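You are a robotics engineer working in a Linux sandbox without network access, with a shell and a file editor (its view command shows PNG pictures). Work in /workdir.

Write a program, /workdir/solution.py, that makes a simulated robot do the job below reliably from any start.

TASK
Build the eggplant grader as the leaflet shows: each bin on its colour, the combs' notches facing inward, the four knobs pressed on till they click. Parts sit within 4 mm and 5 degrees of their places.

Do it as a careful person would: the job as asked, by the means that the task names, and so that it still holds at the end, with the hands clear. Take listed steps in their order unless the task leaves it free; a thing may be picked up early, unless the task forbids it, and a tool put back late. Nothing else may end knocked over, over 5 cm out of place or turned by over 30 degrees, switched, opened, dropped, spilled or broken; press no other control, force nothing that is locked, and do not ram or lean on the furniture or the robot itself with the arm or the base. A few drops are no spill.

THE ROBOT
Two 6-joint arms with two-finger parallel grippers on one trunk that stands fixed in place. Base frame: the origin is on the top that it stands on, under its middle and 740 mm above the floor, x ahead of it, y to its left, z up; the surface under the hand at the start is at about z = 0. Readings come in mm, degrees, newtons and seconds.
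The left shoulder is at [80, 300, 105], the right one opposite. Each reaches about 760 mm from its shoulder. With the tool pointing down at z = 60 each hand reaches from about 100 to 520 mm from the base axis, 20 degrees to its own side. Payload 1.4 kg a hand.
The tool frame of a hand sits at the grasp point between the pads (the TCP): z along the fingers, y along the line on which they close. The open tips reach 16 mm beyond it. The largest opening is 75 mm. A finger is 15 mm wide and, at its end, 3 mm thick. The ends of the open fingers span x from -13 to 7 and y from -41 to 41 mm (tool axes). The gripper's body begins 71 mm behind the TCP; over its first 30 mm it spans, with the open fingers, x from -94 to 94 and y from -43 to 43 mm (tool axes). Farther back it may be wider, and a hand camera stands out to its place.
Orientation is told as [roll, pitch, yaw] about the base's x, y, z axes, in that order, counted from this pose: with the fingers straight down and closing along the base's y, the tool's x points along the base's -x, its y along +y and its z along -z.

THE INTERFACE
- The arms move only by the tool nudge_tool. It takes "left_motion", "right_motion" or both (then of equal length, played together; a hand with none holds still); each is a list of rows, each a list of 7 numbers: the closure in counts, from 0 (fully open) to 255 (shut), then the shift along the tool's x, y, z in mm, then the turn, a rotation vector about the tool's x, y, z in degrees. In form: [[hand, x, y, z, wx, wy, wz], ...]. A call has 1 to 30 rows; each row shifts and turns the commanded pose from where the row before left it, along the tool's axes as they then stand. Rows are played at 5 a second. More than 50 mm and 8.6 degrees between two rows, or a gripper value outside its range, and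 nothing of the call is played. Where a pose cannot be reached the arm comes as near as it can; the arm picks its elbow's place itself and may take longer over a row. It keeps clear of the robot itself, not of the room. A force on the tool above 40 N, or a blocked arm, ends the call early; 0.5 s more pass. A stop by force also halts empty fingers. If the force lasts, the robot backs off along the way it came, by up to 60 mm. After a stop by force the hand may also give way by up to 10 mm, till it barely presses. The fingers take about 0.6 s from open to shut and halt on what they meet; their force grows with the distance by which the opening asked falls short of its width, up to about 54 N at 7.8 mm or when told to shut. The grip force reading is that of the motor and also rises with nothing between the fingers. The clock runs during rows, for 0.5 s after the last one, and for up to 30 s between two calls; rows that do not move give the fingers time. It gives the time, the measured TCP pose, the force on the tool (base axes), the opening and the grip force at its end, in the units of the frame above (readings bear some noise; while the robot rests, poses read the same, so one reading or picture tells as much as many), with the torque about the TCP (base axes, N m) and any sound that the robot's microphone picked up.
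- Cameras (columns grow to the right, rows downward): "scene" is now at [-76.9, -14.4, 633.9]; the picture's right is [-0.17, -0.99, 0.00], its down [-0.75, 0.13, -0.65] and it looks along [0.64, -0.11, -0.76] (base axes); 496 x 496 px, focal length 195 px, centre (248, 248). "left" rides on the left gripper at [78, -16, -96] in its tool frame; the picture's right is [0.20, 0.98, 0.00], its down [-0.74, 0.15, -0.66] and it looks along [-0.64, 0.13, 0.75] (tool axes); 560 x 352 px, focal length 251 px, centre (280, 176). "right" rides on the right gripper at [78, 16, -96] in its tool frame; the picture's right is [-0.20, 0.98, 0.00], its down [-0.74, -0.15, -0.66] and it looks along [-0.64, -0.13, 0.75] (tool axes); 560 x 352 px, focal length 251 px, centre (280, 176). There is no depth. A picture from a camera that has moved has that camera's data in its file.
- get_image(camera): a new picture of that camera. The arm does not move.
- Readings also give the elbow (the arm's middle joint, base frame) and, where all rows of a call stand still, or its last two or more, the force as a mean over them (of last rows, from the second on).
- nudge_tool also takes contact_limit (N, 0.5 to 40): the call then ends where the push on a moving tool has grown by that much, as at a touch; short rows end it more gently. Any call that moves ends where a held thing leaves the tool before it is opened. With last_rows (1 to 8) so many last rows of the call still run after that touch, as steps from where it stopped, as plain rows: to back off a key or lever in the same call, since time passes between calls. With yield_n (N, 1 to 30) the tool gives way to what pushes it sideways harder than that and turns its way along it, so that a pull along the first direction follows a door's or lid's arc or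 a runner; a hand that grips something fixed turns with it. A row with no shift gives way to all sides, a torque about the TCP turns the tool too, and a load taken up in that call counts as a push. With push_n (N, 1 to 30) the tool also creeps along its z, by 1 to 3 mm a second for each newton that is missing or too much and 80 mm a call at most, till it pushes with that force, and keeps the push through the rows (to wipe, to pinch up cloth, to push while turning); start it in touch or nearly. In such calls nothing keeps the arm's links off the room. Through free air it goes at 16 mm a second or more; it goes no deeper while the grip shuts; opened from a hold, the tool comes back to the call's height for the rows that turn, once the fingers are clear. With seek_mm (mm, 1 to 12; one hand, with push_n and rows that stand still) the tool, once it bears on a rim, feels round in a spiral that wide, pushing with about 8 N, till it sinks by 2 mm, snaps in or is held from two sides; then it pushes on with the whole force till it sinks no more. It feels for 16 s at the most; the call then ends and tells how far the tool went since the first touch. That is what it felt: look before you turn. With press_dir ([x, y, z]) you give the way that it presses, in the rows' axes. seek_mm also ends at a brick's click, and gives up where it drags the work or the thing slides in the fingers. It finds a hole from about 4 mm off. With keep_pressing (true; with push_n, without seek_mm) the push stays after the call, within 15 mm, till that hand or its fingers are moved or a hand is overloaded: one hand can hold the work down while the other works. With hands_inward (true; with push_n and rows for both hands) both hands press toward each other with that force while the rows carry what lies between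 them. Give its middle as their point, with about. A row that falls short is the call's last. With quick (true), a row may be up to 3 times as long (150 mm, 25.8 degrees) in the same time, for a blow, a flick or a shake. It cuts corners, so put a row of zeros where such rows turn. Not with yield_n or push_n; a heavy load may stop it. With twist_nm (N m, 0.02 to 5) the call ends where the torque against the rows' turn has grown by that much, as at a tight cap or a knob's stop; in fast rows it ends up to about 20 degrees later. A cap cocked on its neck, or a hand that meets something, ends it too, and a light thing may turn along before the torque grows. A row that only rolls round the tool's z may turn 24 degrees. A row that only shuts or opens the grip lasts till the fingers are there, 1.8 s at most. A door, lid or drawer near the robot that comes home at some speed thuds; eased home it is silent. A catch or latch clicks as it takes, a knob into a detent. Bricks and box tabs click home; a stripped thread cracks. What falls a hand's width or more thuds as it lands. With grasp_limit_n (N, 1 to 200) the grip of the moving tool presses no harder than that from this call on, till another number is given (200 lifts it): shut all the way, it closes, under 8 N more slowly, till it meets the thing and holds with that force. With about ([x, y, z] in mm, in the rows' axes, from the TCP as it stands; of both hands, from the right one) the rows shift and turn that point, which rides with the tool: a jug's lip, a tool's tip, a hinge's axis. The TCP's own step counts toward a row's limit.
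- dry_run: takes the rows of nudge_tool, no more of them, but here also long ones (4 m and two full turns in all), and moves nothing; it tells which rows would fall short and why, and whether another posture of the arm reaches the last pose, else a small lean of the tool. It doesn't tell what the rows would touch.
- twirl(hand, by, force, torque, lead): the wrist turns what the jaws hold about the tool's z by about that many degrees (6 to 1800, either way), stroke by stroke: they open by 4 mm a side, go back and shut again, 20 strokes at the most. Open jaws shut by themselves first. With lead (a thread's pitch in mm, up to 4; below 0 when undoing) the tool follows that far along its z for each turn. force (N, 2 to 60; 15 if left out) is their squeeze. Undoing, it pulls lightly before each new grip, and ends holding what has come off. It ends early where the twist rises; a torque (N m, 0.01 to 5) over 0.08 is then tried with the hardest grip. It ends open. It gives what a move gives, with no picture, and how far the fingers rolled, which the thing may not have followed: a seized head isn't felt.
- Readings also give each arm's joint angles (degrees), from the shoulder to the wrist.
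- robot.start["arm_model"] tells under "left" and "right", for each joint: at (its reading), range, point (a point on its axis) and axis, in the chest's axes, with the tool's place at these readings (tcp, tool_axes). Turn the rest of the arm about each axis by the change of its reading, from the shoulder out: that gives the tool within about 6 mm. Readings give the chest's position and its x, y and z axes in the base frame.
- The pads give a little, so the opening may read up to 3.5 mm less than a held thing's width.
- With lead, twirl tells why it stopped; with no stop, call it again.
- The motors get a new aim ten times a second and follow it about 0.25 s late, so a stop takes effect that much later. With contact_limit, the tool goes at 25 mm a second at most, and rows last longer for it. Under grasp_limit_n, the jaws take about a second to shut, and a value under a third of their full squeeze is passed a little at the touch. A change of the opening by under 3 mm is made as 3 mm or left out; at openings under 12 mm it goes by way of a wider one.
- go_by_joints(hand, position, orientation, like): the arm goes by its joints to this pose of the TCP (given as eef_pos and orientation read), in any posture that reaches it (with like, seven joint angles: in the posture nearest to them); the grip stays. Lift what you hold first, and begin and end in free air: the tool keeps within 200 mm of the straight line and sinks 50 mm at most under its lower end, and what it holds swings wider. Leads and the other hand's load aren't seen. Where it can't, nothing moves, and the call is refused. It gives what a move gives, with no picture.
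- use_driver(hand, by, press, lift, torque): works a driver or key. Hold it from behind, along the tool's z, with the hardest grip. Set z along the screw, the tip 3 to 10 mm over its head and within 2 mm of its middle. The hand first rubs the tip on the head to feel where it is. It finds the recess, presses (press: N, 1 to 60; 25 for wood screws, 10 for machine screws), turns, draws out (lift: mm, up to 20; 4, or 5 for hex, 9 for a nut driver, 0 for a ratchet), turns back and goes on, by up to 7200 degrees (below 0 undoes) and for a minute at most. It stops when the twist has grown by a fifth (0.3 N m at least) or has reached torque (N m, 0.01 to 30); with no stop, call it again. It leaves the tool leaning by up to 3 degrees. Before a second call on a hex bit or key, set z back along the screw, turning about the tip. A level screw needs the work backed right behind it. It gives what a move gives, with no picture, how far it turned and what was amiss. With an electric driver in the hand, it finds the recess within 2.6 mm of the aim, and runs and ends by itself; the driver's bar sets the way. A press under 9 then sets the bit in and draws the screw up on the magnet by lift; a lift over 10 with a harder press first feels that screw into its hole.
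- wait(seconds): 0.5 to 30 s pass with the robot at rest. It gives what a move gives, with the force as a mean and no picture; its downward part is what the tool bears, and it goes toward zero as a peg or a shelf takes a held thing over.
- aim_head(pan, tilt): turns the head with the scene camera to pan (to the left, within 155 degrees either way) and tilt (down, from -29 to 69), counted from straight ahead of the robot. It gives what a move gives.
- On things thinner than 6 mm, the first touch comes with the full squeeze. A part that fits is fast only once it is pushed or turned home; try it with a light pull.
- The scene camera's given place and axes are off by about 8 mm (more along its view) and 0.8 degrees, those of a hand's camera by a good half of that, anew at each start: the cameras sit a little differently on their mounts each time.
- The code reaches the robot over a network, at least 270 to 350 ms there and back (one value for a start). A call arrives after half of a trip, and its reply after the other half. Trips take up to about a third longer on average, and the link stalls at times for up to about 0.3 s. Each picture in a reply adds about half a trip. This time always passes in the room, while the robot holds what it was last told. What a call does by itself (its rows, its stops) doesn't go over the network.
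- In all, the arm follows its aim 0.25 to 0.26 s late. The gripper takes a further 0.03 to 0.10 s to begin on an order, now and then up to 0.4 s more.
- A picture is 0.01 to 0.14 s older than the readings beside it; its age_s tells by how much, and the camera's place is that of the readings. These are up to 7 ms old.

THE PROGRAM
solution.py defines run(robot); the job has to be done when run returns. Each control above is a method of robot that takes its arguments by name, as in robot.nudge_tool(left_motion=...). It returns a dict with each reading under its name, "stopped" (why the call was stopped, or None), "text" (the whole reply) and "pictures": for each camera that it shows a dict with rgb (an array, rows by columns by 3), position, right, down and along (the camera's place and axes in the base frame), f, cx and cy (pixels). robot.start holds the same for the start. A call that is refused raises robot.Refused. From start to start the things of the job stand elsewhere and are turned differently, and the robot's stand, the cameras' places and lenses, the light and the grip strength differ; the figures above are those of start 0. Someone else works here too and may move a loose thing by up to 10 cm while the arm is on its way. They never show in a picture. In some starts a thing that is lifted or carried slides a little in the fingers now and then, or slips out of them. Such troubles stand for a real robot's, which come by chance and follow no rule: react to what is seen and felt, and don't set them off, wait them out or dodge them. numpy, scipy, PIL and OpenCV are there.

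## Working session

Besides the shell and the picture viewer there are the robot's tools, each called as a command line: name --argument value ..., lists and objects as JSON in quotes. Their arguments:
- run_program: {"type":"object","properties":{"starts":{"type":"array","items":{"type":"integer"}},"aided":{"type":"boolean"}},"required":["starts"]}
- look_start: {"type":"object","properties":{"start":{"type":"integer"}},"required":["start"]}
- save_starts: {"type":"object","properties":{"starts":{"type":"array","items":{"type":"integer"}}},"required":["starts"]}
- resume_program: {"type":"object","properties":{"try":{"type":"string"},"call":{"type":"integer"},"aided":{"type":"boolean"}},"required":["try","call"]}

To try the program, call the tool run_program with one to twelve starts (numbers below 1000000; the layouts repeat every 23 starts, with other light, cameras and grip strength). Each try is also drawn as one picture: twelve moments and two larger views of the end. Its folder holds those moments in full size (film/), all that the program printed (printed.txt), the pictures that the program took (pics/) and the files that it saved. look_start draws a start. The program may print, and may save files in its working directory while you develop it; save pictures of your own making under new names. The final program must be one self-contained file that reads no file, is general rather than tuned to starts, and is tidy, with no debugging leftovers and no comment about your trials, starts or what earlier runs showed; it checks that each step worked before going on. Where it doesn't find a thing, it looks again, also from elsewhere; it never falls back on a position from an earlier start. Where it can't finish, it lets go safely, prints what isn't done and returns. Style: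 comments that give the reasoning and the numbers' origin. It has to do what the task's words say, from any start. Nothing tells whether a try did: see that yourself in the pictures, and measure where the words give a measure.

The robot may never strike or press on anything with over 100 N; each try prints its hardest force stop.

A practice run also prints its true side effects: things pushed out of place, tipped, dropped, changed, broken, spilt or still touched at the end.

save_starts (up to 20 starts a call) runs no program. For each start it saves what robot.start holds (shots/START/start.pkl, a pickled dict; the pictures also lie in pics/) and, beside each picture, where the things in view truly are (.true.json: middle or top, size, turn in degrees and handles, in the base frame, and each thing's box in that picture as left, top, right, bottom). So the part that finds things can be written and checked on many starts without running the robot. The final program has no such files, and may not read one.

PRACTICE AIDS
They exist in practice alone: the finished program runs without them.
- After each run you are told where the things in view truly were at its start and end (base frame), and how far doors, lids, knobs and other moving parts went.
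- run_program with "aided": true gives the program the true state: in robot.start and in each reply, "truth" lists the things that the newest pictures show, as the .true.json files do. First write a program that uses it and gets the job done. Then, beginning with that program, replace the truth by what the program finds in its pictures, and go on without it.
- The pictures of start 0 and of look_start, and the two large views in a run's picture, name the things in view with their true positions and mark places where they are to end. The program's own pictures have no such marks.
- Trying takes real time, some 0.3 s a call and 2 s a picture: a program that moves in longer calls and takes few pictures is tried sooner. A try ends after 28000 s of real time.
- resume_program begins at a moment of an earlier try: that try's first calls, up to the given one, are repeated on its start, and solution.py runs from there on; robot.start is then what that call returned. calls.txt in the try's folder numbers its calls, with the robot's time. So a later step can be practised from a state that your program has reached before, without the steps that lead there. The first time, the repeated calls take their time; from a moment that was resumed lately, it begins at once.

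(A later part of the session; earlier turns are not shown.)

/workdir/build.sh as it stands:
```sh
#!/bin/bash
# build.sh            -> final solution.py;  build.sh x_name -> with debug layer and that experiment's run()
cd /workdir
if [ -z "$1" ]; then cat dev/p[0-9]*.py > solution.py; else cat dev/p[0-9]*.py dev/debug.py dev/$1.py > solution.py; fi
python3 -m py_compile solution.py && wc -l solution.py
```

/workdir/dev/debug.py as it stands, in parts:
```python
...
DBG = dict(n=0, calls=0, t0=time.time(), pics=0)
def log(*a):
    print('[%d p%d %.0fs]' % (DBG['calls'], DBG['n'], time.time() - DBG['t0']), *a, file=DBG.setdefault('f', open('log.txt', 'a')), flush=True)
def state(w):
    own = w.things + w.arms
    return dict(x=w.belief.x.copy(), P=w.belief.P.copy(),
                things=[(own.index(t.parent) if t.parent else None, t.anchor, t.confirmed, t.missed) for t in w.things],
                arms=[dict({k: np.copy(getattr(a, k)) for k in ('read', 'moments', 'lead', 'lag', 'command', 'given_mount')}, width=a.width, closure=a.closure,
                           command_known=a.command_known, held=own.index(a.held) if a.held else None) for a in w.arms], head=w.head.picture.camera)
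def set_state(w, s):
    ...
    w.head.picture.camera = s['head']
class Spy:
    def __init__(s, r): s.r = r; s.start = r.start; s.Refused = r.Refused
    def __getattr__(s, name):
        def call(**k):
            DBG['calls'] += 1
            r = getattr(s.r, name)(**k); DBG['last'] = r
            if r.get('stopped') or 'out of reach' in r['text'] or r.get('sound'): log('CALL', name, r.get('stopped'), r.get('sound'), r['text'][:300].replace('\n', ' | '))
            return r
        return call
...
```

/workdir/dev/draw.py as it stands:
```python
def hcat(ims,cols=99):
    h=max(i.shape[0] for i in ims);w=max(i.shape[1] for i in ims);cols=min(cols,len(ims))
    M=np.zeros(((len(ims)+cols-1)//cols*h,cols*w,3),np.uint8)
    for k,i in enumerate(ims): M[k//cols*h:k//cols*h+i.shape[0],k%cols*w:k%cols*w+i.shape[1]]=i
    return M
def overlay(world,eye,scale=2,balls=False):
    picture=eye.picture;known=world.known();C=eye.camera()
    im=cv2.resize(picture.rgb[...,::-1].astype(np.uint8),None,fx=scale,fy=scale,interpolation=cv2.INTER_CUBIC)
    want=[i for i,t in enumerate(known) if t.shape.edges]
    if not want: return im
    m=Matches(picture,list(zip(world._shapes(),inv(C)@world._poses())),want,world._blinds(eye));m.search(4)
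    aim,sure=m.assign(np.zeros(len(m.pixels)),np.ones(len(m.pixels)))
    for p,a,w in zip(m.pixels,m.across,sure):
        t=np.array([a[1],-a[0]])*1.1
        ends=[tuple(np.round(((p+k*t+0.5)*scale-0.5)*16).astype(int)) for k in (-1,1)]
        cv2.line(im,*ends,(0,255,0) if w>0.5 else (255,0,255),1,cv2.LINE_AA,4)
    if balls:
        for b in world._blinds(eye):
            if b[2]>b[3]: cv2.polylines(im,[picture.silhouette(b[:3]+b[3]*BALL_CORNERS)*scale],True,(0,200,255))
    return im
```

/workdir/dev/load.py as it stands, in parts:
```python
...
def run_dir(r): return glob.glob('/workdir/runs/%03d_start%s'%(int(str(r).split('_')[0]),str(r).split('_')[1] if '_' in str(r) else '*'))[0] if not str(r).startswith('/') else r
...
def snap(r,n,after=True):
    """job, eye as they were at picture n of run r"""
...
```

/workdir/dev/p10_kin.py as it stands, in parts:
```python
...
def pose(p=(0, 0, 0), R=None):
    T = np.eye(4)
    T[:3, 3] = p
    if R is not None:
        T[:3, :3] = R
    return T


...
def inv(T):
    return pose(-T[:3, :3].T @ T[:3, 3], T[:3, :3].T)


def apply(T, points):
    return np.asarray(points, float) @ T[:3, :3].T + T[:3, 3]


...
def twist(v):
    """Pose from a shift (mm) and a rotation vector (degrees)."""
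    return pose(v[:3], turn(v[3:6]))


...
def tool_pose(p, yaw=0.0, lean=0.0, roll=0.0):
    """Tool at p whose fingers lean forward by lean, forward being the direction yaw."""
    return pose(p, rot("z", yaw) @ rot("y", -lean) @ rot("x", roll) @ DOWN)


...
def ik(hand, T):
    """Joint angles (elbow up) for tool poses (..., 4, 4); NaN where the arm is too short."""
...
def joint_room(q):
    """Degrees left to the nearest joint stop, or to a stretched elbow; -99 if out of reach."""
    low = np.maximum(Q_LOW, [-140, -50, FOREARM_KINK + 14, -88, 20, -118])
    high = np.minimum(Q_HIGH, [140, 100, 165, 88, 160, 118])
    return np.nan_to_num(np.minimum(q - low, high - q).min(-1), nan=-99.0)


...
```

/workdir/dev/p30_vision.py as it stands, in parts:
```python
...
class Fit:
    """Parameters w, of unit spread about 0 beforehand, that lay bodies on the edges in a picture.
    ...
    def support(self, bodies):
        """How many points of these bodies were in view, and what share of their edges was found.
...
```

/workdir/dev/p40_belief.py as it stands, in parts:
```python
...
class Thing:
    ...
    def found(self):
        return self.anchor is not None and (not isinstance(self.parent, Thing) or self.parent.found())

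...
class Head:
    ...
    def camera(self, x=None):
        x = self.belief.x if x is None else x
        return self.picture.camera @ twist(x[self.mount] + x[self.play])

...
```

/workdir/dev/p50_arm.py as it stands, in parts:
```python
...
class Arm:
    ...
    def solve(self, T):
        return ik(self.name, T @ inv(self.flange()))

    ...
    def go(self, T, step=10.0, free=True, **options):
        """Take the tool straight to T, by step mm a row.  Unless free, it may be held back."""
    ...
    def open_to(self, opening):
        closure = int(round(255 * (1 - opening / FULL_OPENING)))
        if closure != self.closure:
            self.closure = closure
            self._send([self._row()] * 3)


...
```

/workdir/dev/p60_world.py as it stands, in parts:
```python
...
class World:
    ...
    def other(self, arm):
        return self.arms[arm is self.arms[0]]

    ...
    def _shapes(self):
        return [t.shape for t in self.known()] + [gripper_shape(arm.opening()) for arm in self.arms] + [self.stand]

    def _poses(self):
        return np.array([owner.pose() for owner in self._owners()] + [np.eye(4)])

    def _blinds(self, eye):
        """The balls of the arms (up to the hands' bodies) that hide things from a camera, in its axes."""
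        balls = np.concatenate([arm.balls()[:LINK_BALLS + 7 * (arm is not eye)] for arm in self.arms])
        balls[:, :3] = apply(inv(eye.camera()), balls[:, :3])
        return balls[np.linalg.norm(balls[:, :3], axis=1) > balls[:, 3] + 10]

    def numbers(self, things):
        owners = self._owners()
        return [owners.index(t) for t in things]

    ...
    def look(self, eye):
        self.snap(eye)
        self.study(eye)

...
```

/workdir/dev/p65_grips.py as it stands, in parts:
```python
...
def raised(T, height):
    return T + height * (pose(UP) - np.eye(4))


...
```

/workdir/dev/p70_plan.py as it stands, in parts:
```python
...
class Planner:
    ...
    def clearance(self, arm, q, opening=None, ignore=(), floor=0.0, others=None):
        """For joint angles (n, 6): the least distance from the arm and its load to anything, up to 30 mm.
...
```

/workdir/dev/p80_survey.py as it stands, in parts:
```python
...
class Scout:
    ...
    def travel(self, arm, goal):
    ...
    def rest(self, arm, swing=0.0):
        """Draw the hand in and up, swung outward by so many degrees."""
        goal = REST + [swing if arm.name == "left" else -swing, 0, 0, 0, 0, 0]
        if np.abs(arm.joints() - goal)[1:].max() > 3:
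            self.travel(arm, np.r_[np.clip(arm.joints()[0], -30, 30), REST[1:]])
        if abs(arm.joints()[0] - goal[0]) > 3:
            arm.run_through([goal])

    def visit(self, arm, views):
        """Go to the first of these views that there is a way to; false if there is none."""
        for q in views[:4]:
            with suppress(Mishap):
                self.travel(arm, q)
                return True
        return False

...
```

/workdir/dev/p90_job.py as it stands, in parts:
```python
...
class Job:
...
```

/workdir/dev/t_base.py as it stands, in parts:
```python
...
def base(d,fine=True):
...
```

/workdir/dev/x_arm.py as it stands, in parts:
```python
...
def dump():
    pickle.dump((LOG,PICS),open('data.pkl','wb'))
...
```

View /workdir/v/a.png

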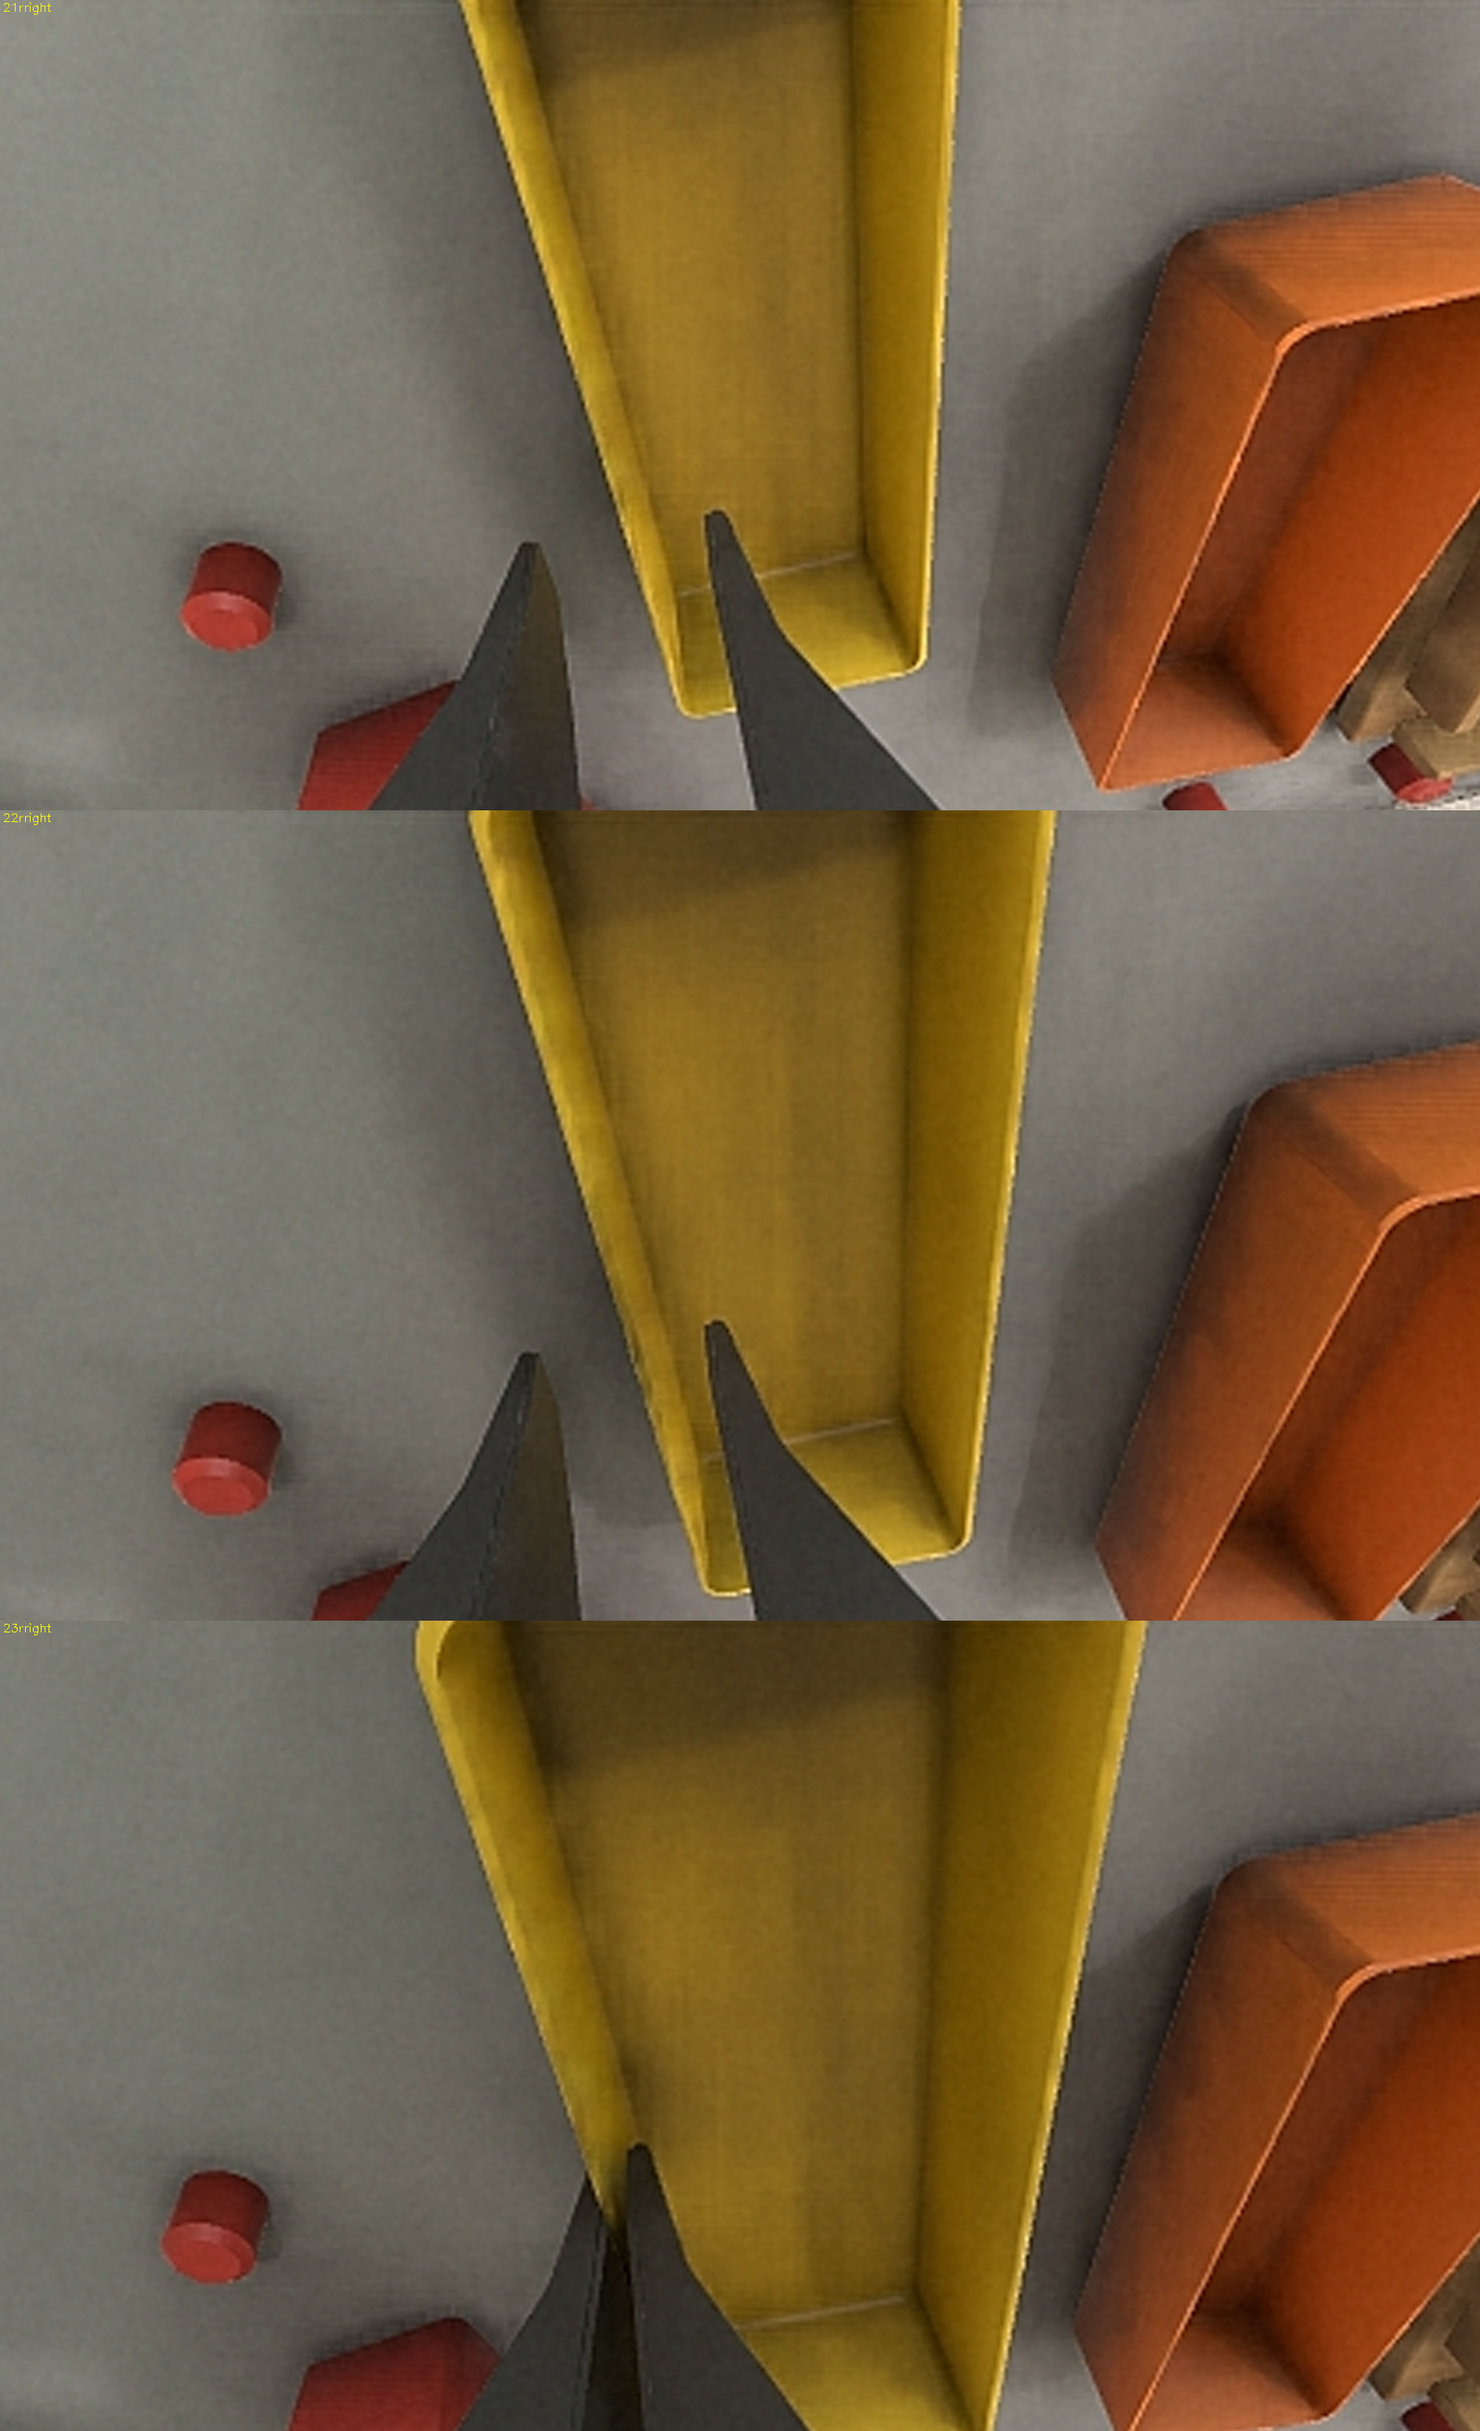

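```bash
cd /workdir; cat dev/t_err2.py; cat dev/sim.py dev/t_sim.py; sed -n 1,60p runs/011_start0/log.txt | cut -c1-170
```

```text
exec(open('dev/load.py').read())
A,dims=pickle.load(open('dev/A2.pkl','rb'))
for run in ['005_start0','007_start9']:
  G=[P for i,P in enumerate(A) if 'C' in P and i not in (27,62,82,84,16) and P['cam']=='right' and P['run']==run]
  D=[]
  for P in G:
    Tt=P['B']@pose((0,0,2))@inv(P['B'])@P['C']@P['grip'];Tr=P['p'].camera@inv(CAMERA_MOUNT['right']);D.append((ik('right',Tr),Tt))
  def mom(q):
    T,pts,ax=chain('right',q)
    com=[(pts[1]+pts[2])/2,(pts[2]+pts[3])/2,pts[3],apply(T,(-44,0,-110))];m=[1.4,1.0,.5,.9];first=[1,2,3,5]
    return np.array([sum(mm*np.cross(c-pts[j],[0,0,-9.81e-3])@ax[j] for c,mm,f in zip(com,m,first) if j<=f) for j in range(6)])
  M=[mom(q) for q,_ in D]
  for name,sig in [('joints',[2]*6+[1e-3]*6+[1e-3]*6),('tool',[1e-3]*6+[5]*3+[3]*3+[1e-3]*6),('j+t',[2]*6+[5]*3+[3]*3+[1e-3]*6),('j+sag',[2]*6+[1e-3]*6+[.5]*6),('t+sag',[1e-3]*6+[5]*3+[3]*3+[.5]*6),('all',[2]*6+[5]*3+[3]*3+[.5]*6)]:
    sig=np.array(sig+[.5,.5,.3])
    def res(x,raw=False):
        B=G[0]['B'];W=B@flat(*x[18:21])@inv(B)
        r=np.array([untwist(inv(fk('right',q+x[:6]+x[12:18]*m)@twist(x[6:12]))@W@T) for (q,T),m in zip(D,M)])
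        return r if raw else np.r_[(r/[.7,.7,.7,.2,.2,.2]).ravel(),x/sig]
    s=least_squares(res,np.zeros(21),x_scale=sig);print(run,name,res(s.x,True).std(0),s.x.round(2)[sig>.01])
# offline stand-in for the robot: kinematics + own renderer, no physics.  exec after load.py
COL={'table':(125,128,126),'wood':(150,112,70),'yellow':(190,160,30),'orange':(190,90,30),'red':(170,40,45),'blue':(35,85,170),'green':(35,110,55),'white':(215,212,205),'black':(50,50,52),'steel':(220,222,222),'brown':(70,55,40),'robot':(20,20,22)}
COLS=np.array([COL[p] for p in PAINTS],float)
def true_layout(n):
    j=Job(Fake(n));w=j.world
    if os.path.exists(f'/workdir/layouts/{n%23}.pkl'):
        s=pickle.load(open(f'/workdir/layouts/{n%23}.pkl','rb'));own=w.things
        for t,T in zip(w.things,s): t.parent=None;t.anchor=T
        return j
    T=truth(n);get=lambda name:[t for t in T if t['name']==name]
    P=lambda t,d=0,z=0:flat(*t['centre'][:2],t['yaw']+d,z);Z=np.zeros(6)
    w.find(w.head,w.things[0]);w.belief.P*=0
    j.base.put(None,P(get('grader base')[0]),Z)
    for b,t in zip(j.bins,get('size bin')): b.put(None,P(t,0 if 0 else 0)@flat(0,0,0),Z)
    a,b=get('tall comb')[0],get('short comb')[0];c=(np.array(a['centre'])+b['centre'])/2;d=np.array(b['centre'])-a['centre']
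    j.combs[0].parent.put(None,flat(c[0],c[1],np.degrees(np.arctan2(d[1],d[0]))),Z)
    r=np.array([t['centre'] for t in get('grading rod')]);r=r[r[:,0].argsort()];d=unit(r[-1]-r[0]);c=r[0]+46.2*d
    j.rods[0].parent.put(None,flat(c[0],c[1],np.degrees(np.arctan2(d[1],d[0]))),Z)
    for b,t in zip(j.keepers,get('keeper bar')): b.put(None,P(t),Z)
    for b,t in zip(j.knobs,get('push knob')): b.put(None,P(t),Z)
    for t in w.things:
        if not t.found(): t.put(None,j.planner.free_spots(t,2000)[0].T,Z)
    for t in w.things:
        if t.parent: t.attach(None)
    return j
class Sim:
    class Refused(Exception): pass
    def __init__(s,n,err=1.0):
        s.start=Fake(n).start;s.j=true_layout(n);s.w=s.j.world;s.rng=np.random.default_rng(n);s.head=s.start['pictures']['scene']
        for a in s.w.arms:
            s.w.belief.x[a.offset]=err*s.rng.normal(size=6)*1.5;s.w.belief.x[a.mount]=err*s.rng.normal(size=6)*[2,2,4,.4,.4,.4];a.cmd=read_pose(s.start,a.name)
        s.w.belief.x[s.w.head.mount]=err*s.rng.normal(size=6)*[5,5,7,.6,.6,.6];s.worst=99
    def arm(s,h): return s.w.arms[HANDS.index(h)]
    def reply(s,text=''):
        r={'stopped':None,'text':text,'pictures':{}}
        for a in s.w.arms:
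            T=fk(a.name,a.read);r[a.name+'_eef_pos']=T[:3,3];r[a.name+'_orientation']=Rotation.from_matrix(T[:3,:3]@DOWN).as_euler('xyz',degrees=True)
            r[a.name+'_joint angles']=np.zeros(7);r[a.name+'_width']=a.width;r[a.name+'_wrist_force']=[0,0,0]
        return r
    def step(s,a):
        q=ik(a.name,a.cmd)
        if np.isnan(q).any() or (q<Q_LOW).any() or (q>Q_HIGH).any(): a.cmd=fk(a.name,a.read);return False
        lag=np.array(FRICTION_LAG)+s.rng.normal(size=6)*0.05
        a.read=np.clip(a.read,q-lag,q+lag);a.moments=weight_moments(a.name,a.read);return True
    def nudge_tool(s,left_motion=None,right_motion=None,**k):
        a=s.arm('left' if left_motion else 'right');rows=left_motion or right_motion;assert len(rows)<=30
        for row in rows:
            assert np.linalg.norm(row[1:4])<=50 and np.linalg.norm(row[4:])<=8.6 and 0<=row[0]<=255
            a.cmd=a.cmd@twist(np.array(row[1:]))
            if not s.step(a): return s.reply('out of reach')
            want=75*(1-row[0]/255)
            if a.held and want>a.held.grips.width: a.held.attach(None);a.held=None
            if not a.held and want<a.width-1:
                for t in s.w.things:
                    if hasattr(t,'grips') and want<t.grips.width and t.shape.distance(apply(inv(t.pose())@a.pose(),[(0,0,PINCH)]),9)[0]<2.5:
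                        t.attach(a);a.held=t;break
            a.width=a.held.grips.width-1.5 if a.held else want
        return s.reply()
    def go_by_joints(s,hand,position,orientation):
        a=s.arm(hand);a.cmd=pose(position,Rotation.from_euler('xyz',orientation,degrees=True).as_matrix()@DOWN);s.step(a);return s.reply()
    def wait(s,seconds): return s.reply()
    def get_image(s,camera):
        w=s.w;eye=w.head if camera=='scene' else s.arm(camera);p=eye.picture;C=eye.camera()
        rays=p.rays(np.stack(np.meshgrid(np.arange(p.width),np.arange(p.height)),-1)).reshape(-1,3)
        depth,paint,normal,owner=cast(list(zip(w._shapes(),inv(C)@w._poses())),rays)
        n=normal@C[:3,:3].T;n[owner<0]=UP
        rgb=COLS[paint]*(0.72+0.28*n[:,2]+0.1*n[:,0]+0.08*n[:,1])[:,None]
        hit=np.nonzero(owner==0)[0];L=apply(inv(w.things[0].pose())@C,rays[hit]*depth[hit,None])
        rgb[hit[(np.abs(wrap(L[:,1]-51,102))<35)&(np.abs(wrap(L[:,2]/.866-55,128))<25)&(L[:,2]<200)]]=(120,70,50)
        rgb=rgb.reshape(p.height,p.width,3).astype(np.float32)
        for b in w._blinds(eye):
            if b[2]>b[3]: cv2.fillConvexPoly(rgb,p.silhouette(b[:3]+0.8*b[3]*BALL_CORNERS),(30,30,30))
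        rgb=(cv2.GaussianBlur(rgb,(0,0),0.8)+s.rng.normal(size=rgb.shape)*2).clip(0,255).astype(np.uint8)
        G=p.camera if camera=='scene' else fk(camera,eye.read)@eye.given_mount
        return {'text':'','stopped':None,'pictures':{camera:dict(rgb=rgb,position=G[:3,3],right=G[:3,0],down=G[:3,1],along=G[:3,2],f=p.f,cx=p.centre[0]+.5,cy=p.centre[1]+.5)}}
# python3 dev/t_sim.py x_name start : run that experiment on the offline stand-in, in /tmp/sim/START
import glob,pickle,json,sys,os,shutil
for f in sorted(glob.glob('/workdir/dev/p[0-9]*.py')): exec(compile(open(f).read(),f,'exec'))
import time
class Fake:
    def __init__(s,n): s.start=pickle.load(open(f'/workdir/shots/{n}/start.pkl','rb'))
exec('def truth'+open('/workdir/dev/load.py').read().split('def truth')[1])
exec(compile(open('/workdir/dev/sim.py').read(),'sim.py','exec'))
n=int(sys.argv[2]);d=f'/tmp/sim/{n}';shutil.rmtree(d,ignore_errors=True);os.makedirs(d);os.chdir(d)
sim=Sim(n)
for f in ('debug',sys.argv[1]): exec(compile(open(f'/workdir/dev/{f}.py').read(),f,'exec'))
run(sim)
for t in sim.w.things[2:]:
    T=inv(sim.j.base.pose())@t.pose()
    if hasattr(t,'grips') and np.abs(T[:2,3]).max()<160: print(t.name,T[:3,3],'%.1f'%yaw_of(T),end='; ')
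[7 p1 11s]   look scene  
[7 p1 11s]   found leaflet scene 0.93 [ 551.5 -180.2    0. ] 0
[7 p1 12s]   found base scene 0.79 [ 345.3 -121.    -0. ] -90
[7 p1 12s]   found orange bin scene 0.87 [ 315.6 -346.4   -0. ] 81
[7 p1 12s]   found red bin scene 0.93 [ 371.7 -566.3   -0. ] 93
[7 p1 12s]   found blue bin scene 0.84 [ 539.7 -539.2   -0. ] 30
[7 p1 13s]   found comb holder scene 0.87 [304.2 145.    0. ] -82
[7 p1 14s]   found rod rest scene 0.91 [581.4 224.9  -0. ] 176
[7 p1 15s]   found keeper bar scene 0.92 [300.6 245.6  -0. ] 87
[7 p1 15s]   found keeper bar scene 0.89 [240.9 315.8  -0. ] 79
[7 p1 15s]   found knob scene 0.87 [ 494.6 -330.    -0. ] -0
[7 p1 15s]   found knob scene 0.85 [ 495.7 -140.9   -0. ] 0
[7 p1 15s]   found knob scene 0.85 [ 503.4 -253.7   -0. ] -0
[10 p2 24s]   look scene leaflet base orangeb redbin combhol greenco whiteco rod rod rod rod keeperb keeperb knob knob 
[10 p2 24s]   found yellow bin scene 0.91 [ 222.1 -444.9   -0. ] 82
[10 p2 24s]   found knob scene 0.87 [ 238.1 -572.8   -0. ] -0
[13 p3 28s]   fingers left True [ 0.7 -0.5 -1.   0.1  0.6 -0.7]
[15 p4 29s]   fingers left True [ 2.  -0.3 -1.4  0.1  0.1 -0.5]
[17 p5 31s]   fingers left True [ 1.9 -0.3 -1.4  0.1  0.1 -0.5]
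[17 p5 31s]   route left 1 [ 228.9 -142.8  197. ]
[19 p6 35s]   align left 0.85 [ 3.4  1.6 -3.   5.   2.3  1.5] [ 341.6 -117.4   -0. ]
[19 p6 35s]   route left 1 [169.2  65.6 180.5]
[22 p7 41s]   align left 0.78 [ 2.2 -1.2  0.1  3.9  1.3 -0.5] [ 328.8 -110.8    0. ]
[22 p7 41s]   route left 1 [471.5  74.6 188.8]
[25 p8 48s]   align left 0.76 [ 1.7 -0.2 -0.6  4.4  1.2 -1.6] [ 326.7 -111.8    0. ]
[25 p8 48s]   route left 1 [287.2 260.6 264.3]
[28 p9 54s]   fingers right True [ 1.5 -5.1  3.4 -0.1 -0.5 -0.2]
[30 p10 55s]   fingers right True [ 1.6 -4.9  3.3 -0.1 -0.5 -0.2]
[32 p11 57s]   fingers right True [ 1.5 -5.   3.3 -0.1 -0.5 -0.2]
[32 p11 57s]   route right 1 [298.1 -99.9 201.3]
[35 p12 63s]   align right 0.89 [ 3.5 -1.1 -0.4  1.3  2.5  4.9] [ 328.9 -110.9    0. ]
[35 p12 63s]   route right 1 [ 326.3 -198.5  198.9]
[39 p13 72s]   align right 0.81 [ 1.9 -0.4 -1.  -0.5  1.3  2.2] [ 334.8 -106.4    0. ]
[39 p13 73s]   route right 1 [201.  -33.9 202.6]
[43 p14 83s]   align right 0.89 [ 2.  -0.2 -0.7 -0.5  1.4  2.4] [ 335.1 -105.4    0. ]
[43 p14 83s]   route right 1 [ 259.7 -184.7  264.3]
[47 p15 91s]   look scene leaflet base yellowb orangeb redbin combhol greenco whiteco rod rod rod rod keeperb keeperb knob knob knob knob 
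[47 p15 91s]   route right 1 [ 217.7 -408.8  137.6]
[49 p16 94s]   look right leaflet yellowb orangeb redbin bluebin knob knob 
[49 p16 94s]   found yellow bin right 0.73 [ 225.9 -433.8    0. ] 85
[49 p16 94s]   confirmed yellow bin [ 225.8 -433.7    0. ] 85
[49 p16 94s]   confirmed red bin [ 381.  -547.6   -0. ] 97
[49 p16 94s]   confirmed knob [ 490.  -306.3   -0. ] -0
[49 p16 94s]   confirmed knob [ 248.  -561.1    0. ] -0
[49 p16 94s]   route right 2 [ 270.8 -401.2  103.3]
[51 p17 99s]   look right leaflet base yellowb orangeb redbin bluebin rod rod rod knob knob 
[51 p17 99s]   found orange bin right 0.59 [ 314.5 -328.9   -0. ] 83
[51 p17 99s]   confirmed orange bin [ 314.3 -328.7   -0. ] 83
[51 p17 99s]   confirmed blue bin [ 544.1 -511.9    0. ] 30
[51 p17 99s]   route right 1 [ 259.7 -415.3  264.3]
[53 p17 103s]   route left 1 [255.7 172.2 177.3]
[55 p18 107s]   look left leaflet base combhol greenco whiteco rod rod rod rod keeperb keeperb 
[55 p18 108s]   found comb holder left 0.78 [279.9 160.3   0. ] -80
[55 p18 108s]   confirmed comb holder [279.9 160.3   0. ] -80
[55 p18 108s]   confirmed keeper bar [270.4 260.5   0. ] 89
[55 p18 108s]   confirmed keeper bar [205.7 327.8  -0. ] 81
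[55 p18 108s]   route left 1 [524.4 363.7 140.2]
[57 p19 113s]   look left leaflet rod rod rod rod 
[57 p19 113s]   confirmed rod rest [551.1 254.3   0. ] 179
[57 p19 113s]   route left 1 [287.6 337.2 264.3]
```

```bash
cd /workdir; cat > dev/t_err3.py <<'E'
exec(open('/workdir/dev/load.py').read())
from scipy.optimize import least_squares
run=sys.argv[1];N=len(glob.glob(run_dir(run)+'/snap/???.pkl'))
D=[]
for n in range(3,N+1):
    j,eye=snap(run,n);w=j.world
    if eye is w.head or not j.base.found(): continue
    poses=inv(eye.camera())@w._poses();k=w.numbers([j.base])[0];S=np.array([3,3,3,1,1,1.])
    def place(v): 
        P=poses.copy();P[k]=poses[k]@twist(v*S);return P
    try: f=Fit(eye.picture,w._shapes(),[k],w._blinds(eye),place,np.zeros(6),3)
    except Exception as e: continue
    c,s=f.support([k]);sd=np.sqrt(np.diag(f.cov))*S
    if c>100 and s>.7: D.append((n,eye.name,eye.read.copy(),eye.given_mount,place(f.w)[k],f.cov*S*S[:,None],w.belief.x[eye.mount].copy()));print(n,eye.name,c,'%.2f'%s,f.w*S,sd)
pickle.dump(D,open('/tmp/D%s.pkl'%run,'wb'))
E
python3 dev/t_err3.py 11
```

```text
6 left 723 0.85 [-0.01  0.03 -0.02  0.04 -0.03 -0.01] [0.05 0.09 0.12 0.08 0.08 0.03]
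7 left 549 0.78 [-0.03 -0.01  0.04  0.06  0.02  0.03] [0.29 0.16 0.33 0.1  0.09 0.04]
8 left 466 0.76 [ 0.07 -0.06 -0.05  0.06 -0.1   0.06] [0.16 0.21 0.33 0.15 0.12 0.06]
12 right 579 0.89 [ 0.    0.   -0.   -0.04  0.01  0.  ] [0.07 0.07 0.14 0.13 0.1  0.03]
13 right 500 0.80 [-0.01  0.   -0.02 -0.03 -0.03  0.  ] [0.1  0.09 0.21 0.16 0.1  0.04]
14 right 615 0.89 [-0.03 -0.05  0.16 -0.15  0.05 -0.  ] [0.08 0.09 0.21 0.1  0.11 0.04]
17 right 303 0.78 [ 1.03 -0.8   0.3  -0.2  -0.02  0.01] [0.48 0.38 0.22 0.09 0.06 0.04]
20 right 131 0.87 [ 0.2  -0.04  0.44 -0.15  0.43  0.02] [0.12 0.15 0.97 0.62 0.29 0.08]
21 right 104 0.79 [ 1.   -1.23  0.27 -1.08 -0.24  1.17] [0.89 1.49 1.15 0.32 0.37 0.38]
24 right 515 0.90 [ 0.08 -0.02  0.03  0.06  0.09  0.03] [0.08 0.09 0.09 0.08 0.05 0.05]
25 right 526 0.90 [ 0.11  0.02 -0.04  0.08  0.07  0.01] [0.07 0.07 0.07 0.07 0.04 0.04]
26 left 208 0.88 [-0.38 -0.35  0.83 -0.32  0.02 -0.04] [0.18 0.19 0.32 0.21 0.13 0.08]
27 left 211 0.87 [-0.42 -0.26  0.67 -0.22  0.1  -0.01] [0.18 0.19 0.31 0.21 0.11 0.08]
28 right 492 0.90 [ 0.03 -0.    0.03  0.03  0.05 -0.01] [0.07 0.06 0.07 0.07 0.04 0.04]
29 left 208 0.87 [-0.36 -0.26  0.68 -0.29  0.06  0.01] [0.18 0.19 0.31 0.21 0.11 0.08]
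30 left 200 0.88 [-0.2  -0.18  0.43 -0.14  0.08  0.  ] [0.18 0.2  0.32 0.21 0.11 0.08]
31 right 530 0.90 [ 0.03  0.02  0.04 -0.    0.05 -0.02] [0.07 0.07 0.07 0.07 0.04 0.04]
32 left 212 0.86 [-0.18 -0.05  0.23 -0.12  0.06  0.05] [0.18 0.18 0.31 0.21 0.13 0.08]
33 left 211 0.88 [-0.13 -0.13  0.21 -0.13  0.03 -0.  ] [0.18 0.19 0.32 0.21 0.11 0.08]
34 right 498 0.90 [ 0.01  0.04  0.03 -0.01  0.02 -0.05] [0.07 0.06 0.07 0.07 0.04 0.04]
35 left 207 0.88 [-0.18 -0.2   0.29 -0.24  0.04 -0.02] [0.18 0.19 0.32 0.21 0.11 0.08]
36 left 199 0.88 [-0.13 -0.1   0.23 -0.13  0.02  0.02] [0.18 0.2  0.32 0.21 0.11 0.08]
37 right 527 0.89 [-0.02 -0.03  0.09 -0.03  0.04 -0.03] [0.07 0.07 0.07 0.07 0.04 0.04]
38 left 207 0.87 [-0.23 -0.16  0.47 -0.14  0.06 -0.  ] [0.18 0.2  0.31 0.21 0.11 0.08]
39 left 202 0.87 [-0.17 -0.06  0.27 -0.07  0.04  0.03] [0.18 0.2  0.31 0.21 0.11 0.08]
40 right 496 0.89 [ 0.02 -0.02  0.07 -0.04  0.04 -0.02] [0.07 0.07 0.07 0.07 0.04 0.04]
41 left 198 0.86 [-0.1  -0.15  0.22 -0.16  0.   -0.02] [0.18 0.2  0.31 0.21 0.11 0.08]
42 left 194 0.86 [-0.07 -0.11  0.15 -0.22 -0.04 -0.02] [0.18 0.21 0.31 0.21 0.11 0.08]
43 right 535 0.90 [ 0.04 -0.03  0.05 -0.02  0.04 -0.01] [0.07 0.07 0.07 0.07 0.04 0.04]
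44 left 207 0.86 [-0.05 -0.18  0.19 -0.13  0.06 -0.07] [0.18 0.19 0.31 0.21 0.11 0.08]
45 left 204 0.87 [-0.09 -0.06  0.15 -0.13  0.01 -0.02] [0.18 0.2  0.31 0.21 0.11 0.08]
46 right 498 0.89 [-0.04 -0.    0.1  -0.06  0.03 -0.04] [0.07 0.07 0.07 0.07 0.04 0.04]
47 left 200 0.86 [-0.02 -0.13  0.04 -0.1   0.01 -0.03] [0.18 0.2  0.31 0.21 0.11 0.08]
48 left 194 0.86 [-0.04 -0.09  0.13 -0.1   0.   -0.02] [0.18 0.21 0.31 0.21 0.11 0.08]
49 right 534 0.90 [-0.01 -0.03  0.09 -0.04  0.04 -0.01] [0.07 0.07 0.07 0.07 0.04 0.04]
50 left 204 0.87 [-0.05 -0.09  0.   -0.06  0.02 -0.05] [0.18 0.2  0.31 0.21 0.11 0.08]
51 left 202 0.87 [-0.1  -0.17  0.18 -0.19  0.01 -0.07] [0.18 0.2  0.31 0.21 0.11 0.08]
52 right 502 0.90 [-0.06  0.    0.16 -0.07  0.04 -0.06] [0.07 0.07 0.07 0.07 0.04 0.04]
53 left 198 0.86 [-0.05  0.04  0.06 -0.03  0.03 -0.  ] [0.18 0.2  0.32 0.21 0.11 0.08]
54 left 189 0.86 [-0.12  0.16  0.09 -0.03  0.01  0.07] [0.18 0.21 0.31 0.21 0.11 0.08]
55 right 528 0.90 [-0.02 -0.03  0.09 -0.04  0.02 -0.01] [0.07 0.07 0.07 0.07 0.04 0.04]
56 left 205 0.87 [ 0.07  0.12 -0.19 -0.02 -0.02 -0.  ] [0.18 0.2  0.31 0.21 0.11 0.08]
57 left 200 0.87 [ 0.    0.07 -0.03  0.05 -0.01  0.01] [0.18 0.2  0.31 0.21 0.11 0.08]
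58 right 498 0.89 [-0.06 -0.02  0.09 -0.1   0.   -0.02] [0.07 0.07 0.07 0.07 0.04 0.04]
59 left 200 0.88 [-0.13  0.15  0.06  0.01  0.    0.06] [0.18 0.2  0.31 0.21 0.11 0.08]
60 left 197 0.87 [ 0.    0.21 -0.13  0.16  0.    0.09] [0.18 0.2  0.31 0.21 0.11 0.08]
61 right 532 0.90 [-0.03 -0.02  0.13 -0.08  0.03 -0.04] [0.07 0.07 0.07 0.07 0.04 0.04]
62 left 204 0.88 [-0.1   0.31 -0.03  0.23 -0.02  0.15] [0.18 0.2  0.31 0.21 0.11 0.08]
63 left 201 0.86 [-0.02  0.23 -0.16  0.14 -0.02  0.08] [0.18 0.2  0.31 0.21 0.11 0.08]
64 left 190 0.87 [-0.1   0.31  0.29  0.13 -0.04  0.07] [0.18 0.21 0.3  0.21 0.11 0.08]
```

```bash
cd /workdir; python3 - <<'E'
import re
s=open('dev/debug.py').read()
s=s.replace("""class Spy:
    def __init__(s, r): s.r = r; s.start = r.start; s.Refused = r.Refused
""","""def begin(robot, resume=None):
    '''resume: (run folder name, calls)'''
    spy = Spy(robot)
    if resume:
        d = '/workdir/runs/' + resume[0]
        spy.start = pickle.load(open(d + '/start.pkl' if os.path.exists(d + '/start.pkl') else '/workdir/shots/%s/start.pkl' % d.split('start')[1], 'rb'))
    pickle.dump({k: v for k, v in spy.start.items()}, open('start.pkl', 'wb'))
    job = Job(spy)
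    if resume:
        set_state(job.world, pickle.load(open(d + '/after_%03d.pkl' % resume[1], 'rb'))); DBG['calls'] = resume[1]
    return job
def checkpoint(w):
    pickle.dump(state(w), open('after_%03d.pkl' % DBG['calls'], 'wb'))
class Spy:
    def __init__(s, r): s.r = r; s.start = r.start; s.Refused = r.Refused
""")
open('dev/debug.py','w').write(s)
E
cat > dev/x_cal.py <<'E'
def run(robot):
    job = begin(robot, ('011_start0', 61)); w, pl, sc = job.world, job.planner, job.scout
    rec = []
    try:
        for arm in w.arms[::-1]:
            sc.rest(w.other(arm))
            for k in range(14):
                target = apply(job.base.pose(), (w.random.uniform(-120, 120), w.random.uniform(-60, 60), 12))
                views = pl.views(arm, target, (150, 380), floor=60)
                if sc.visit(arm, views): w.look(arm); rec.append(('view', DBG['n']))
            arm.open_to(0)
            spots = [((150, -120, 0), 70, 10), ((150, -30, 0), 75, 30), ((480, -40, 0), 60, 20)] if arm.name == 'right' else [((150, 0, 0), -60, 10), ((500, 60, 0), -70, 25)]
            for p, yaw, lean in spots:
                best = None
                for dy in (0, -20, 20, -40, 40, -70, 70):
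                    T = tool_pose(np.array(p) + [0, 0, 20.], yaw + dy, lean); q = arm.solve(np.array([T, raised(T, 40), raised(T, -30)]))
                    if joint_room(q).min() > 5 and pl.clearance(arm, q[:2], floor=-20).min() > 12: best = T; break
                if best is None: log('no spot', p); continue
                sc.travel(arm, arm.solve(raised(best, 40)))
                for h in (10, 0, -4, -8, -14, -20, -28, -36, -20, -8, 0, 10):
                    if h < -8 and h <= last and arm.force[2] > 24: continue
                    last = h
                    ok = arm.go(raised(best, h), step=3, free=h > 0)
                    r = DBG['last']
                    w.snap(arm); rec.append(('press', DBG['n'], arm.name, h, ik(arm.name, arm.command), arm.read.copy(), arm.force.copy(), np.array(r[arm.name + '_ft_torque'])))
                arm.go(raised(best, 40))
            arm.open_to(45)
        for arm in w.arms: sc.rest(arm)
    except Exception:
        print(traceback.format_exc()[-500:])
    pickle.dump(rec, open('rec.pkl', 'wb'))
E
./build.sh x_cal
```

```text
2402 solution.py
```

resume_program --try "011_start0" --call 61

```text
start 0: the program ran to its end; ended at 626 s after 204 calls; force stops 0; side effects: none; picture: runs/012_start0/film.png
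truly, at the start (base frame, mm): grader base middle [340.0, -113.0, 16.0], turned -90.0 degrees; size bin middle [221.0, -436.0, 20.0], turned 83.0 degrees; size bin middle [313.0, -337.0, 20.0], turned -99.0 degrees; size bin middle [372.0, -554.0, 20.0], turned -86.0 degrees; size bin middle [535.0, -525.0, 20.0], turned 28.0 degrees; tall comb middle [294.0, 179.0, 72.0], turned -82.0 degrees; keeper bar middle [291.0, 252.0, 7.0], turned -93.0 degrees; short comb middle [302.0, 125.0, 60.0], turned -82.0 degrees; keeper bar middle [228.0, 321.0, 7.0], turned 79.0 degrees; grading rod middle [522.0, 238.0, 18.0], turned 176.0 degrees; grading rod middle [553.0, 236.0, 18.0], turned 176.0 degrees; grading rod middle [584.0, 234.0, 18.0], turned 176.0 degrees; grading rod middle [615.0, 232.0, 18.0], turned 176.0 degrees; push knob middle [490.0, -319.0, 9.0], turned 126.0 degrees; push knob middle [240.0, -563.0, 9.0], turned 131.0 degrees; push knob middle [489.0, -131.0, 9.0], turned 65.0 degrees
truly, at the end (base frame, mm): grader base middle [340.0, -113.0, 16.0], turned -90.0 degrees; size bin middle [221.0, -436.0, 20.0], turned 83.0 degrees; size bin middle [313.0, -337.0, 20.0], turned -99.0 degrees; size bin middle [372.0, -554.0, 20.0], turned -86.0 degrees; size bin middle [535.0, -525.0, 20.0], turned 28.0 degrees; tall comb middle [294.0, 179.0, 72.0], turned -82.0 degrees; keeper bar middle [291.0, 252.0, 7.0], turned -93.0 degrees; short comb middle [302.0, 125.0, 60.0], turned -82.0 degrees; keeper bar middle [228.0, 321.0, 7.0], turned 79.0 degrees; grading rod middle [522.0, 238.0, 18.0], turned 176.0 degrees; grading rod middle [553.0, 236.0, 18.0], turned 176.0 degrees; grading rod middle [584.0, 234.0, 18.0], turned 176.0 degrees; grading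 rod middle [615.0, 232.0, 18.0], turned 176.0 degrees; push knob middle [490.0, -319.0, 9.0], turned 126.0 degrees; push knob middle [240.0, -563.0, 9.0], turned 131.0 degrees; push knob middle [489.0, -131.0, 9.0], turned 65.0 degrees
```

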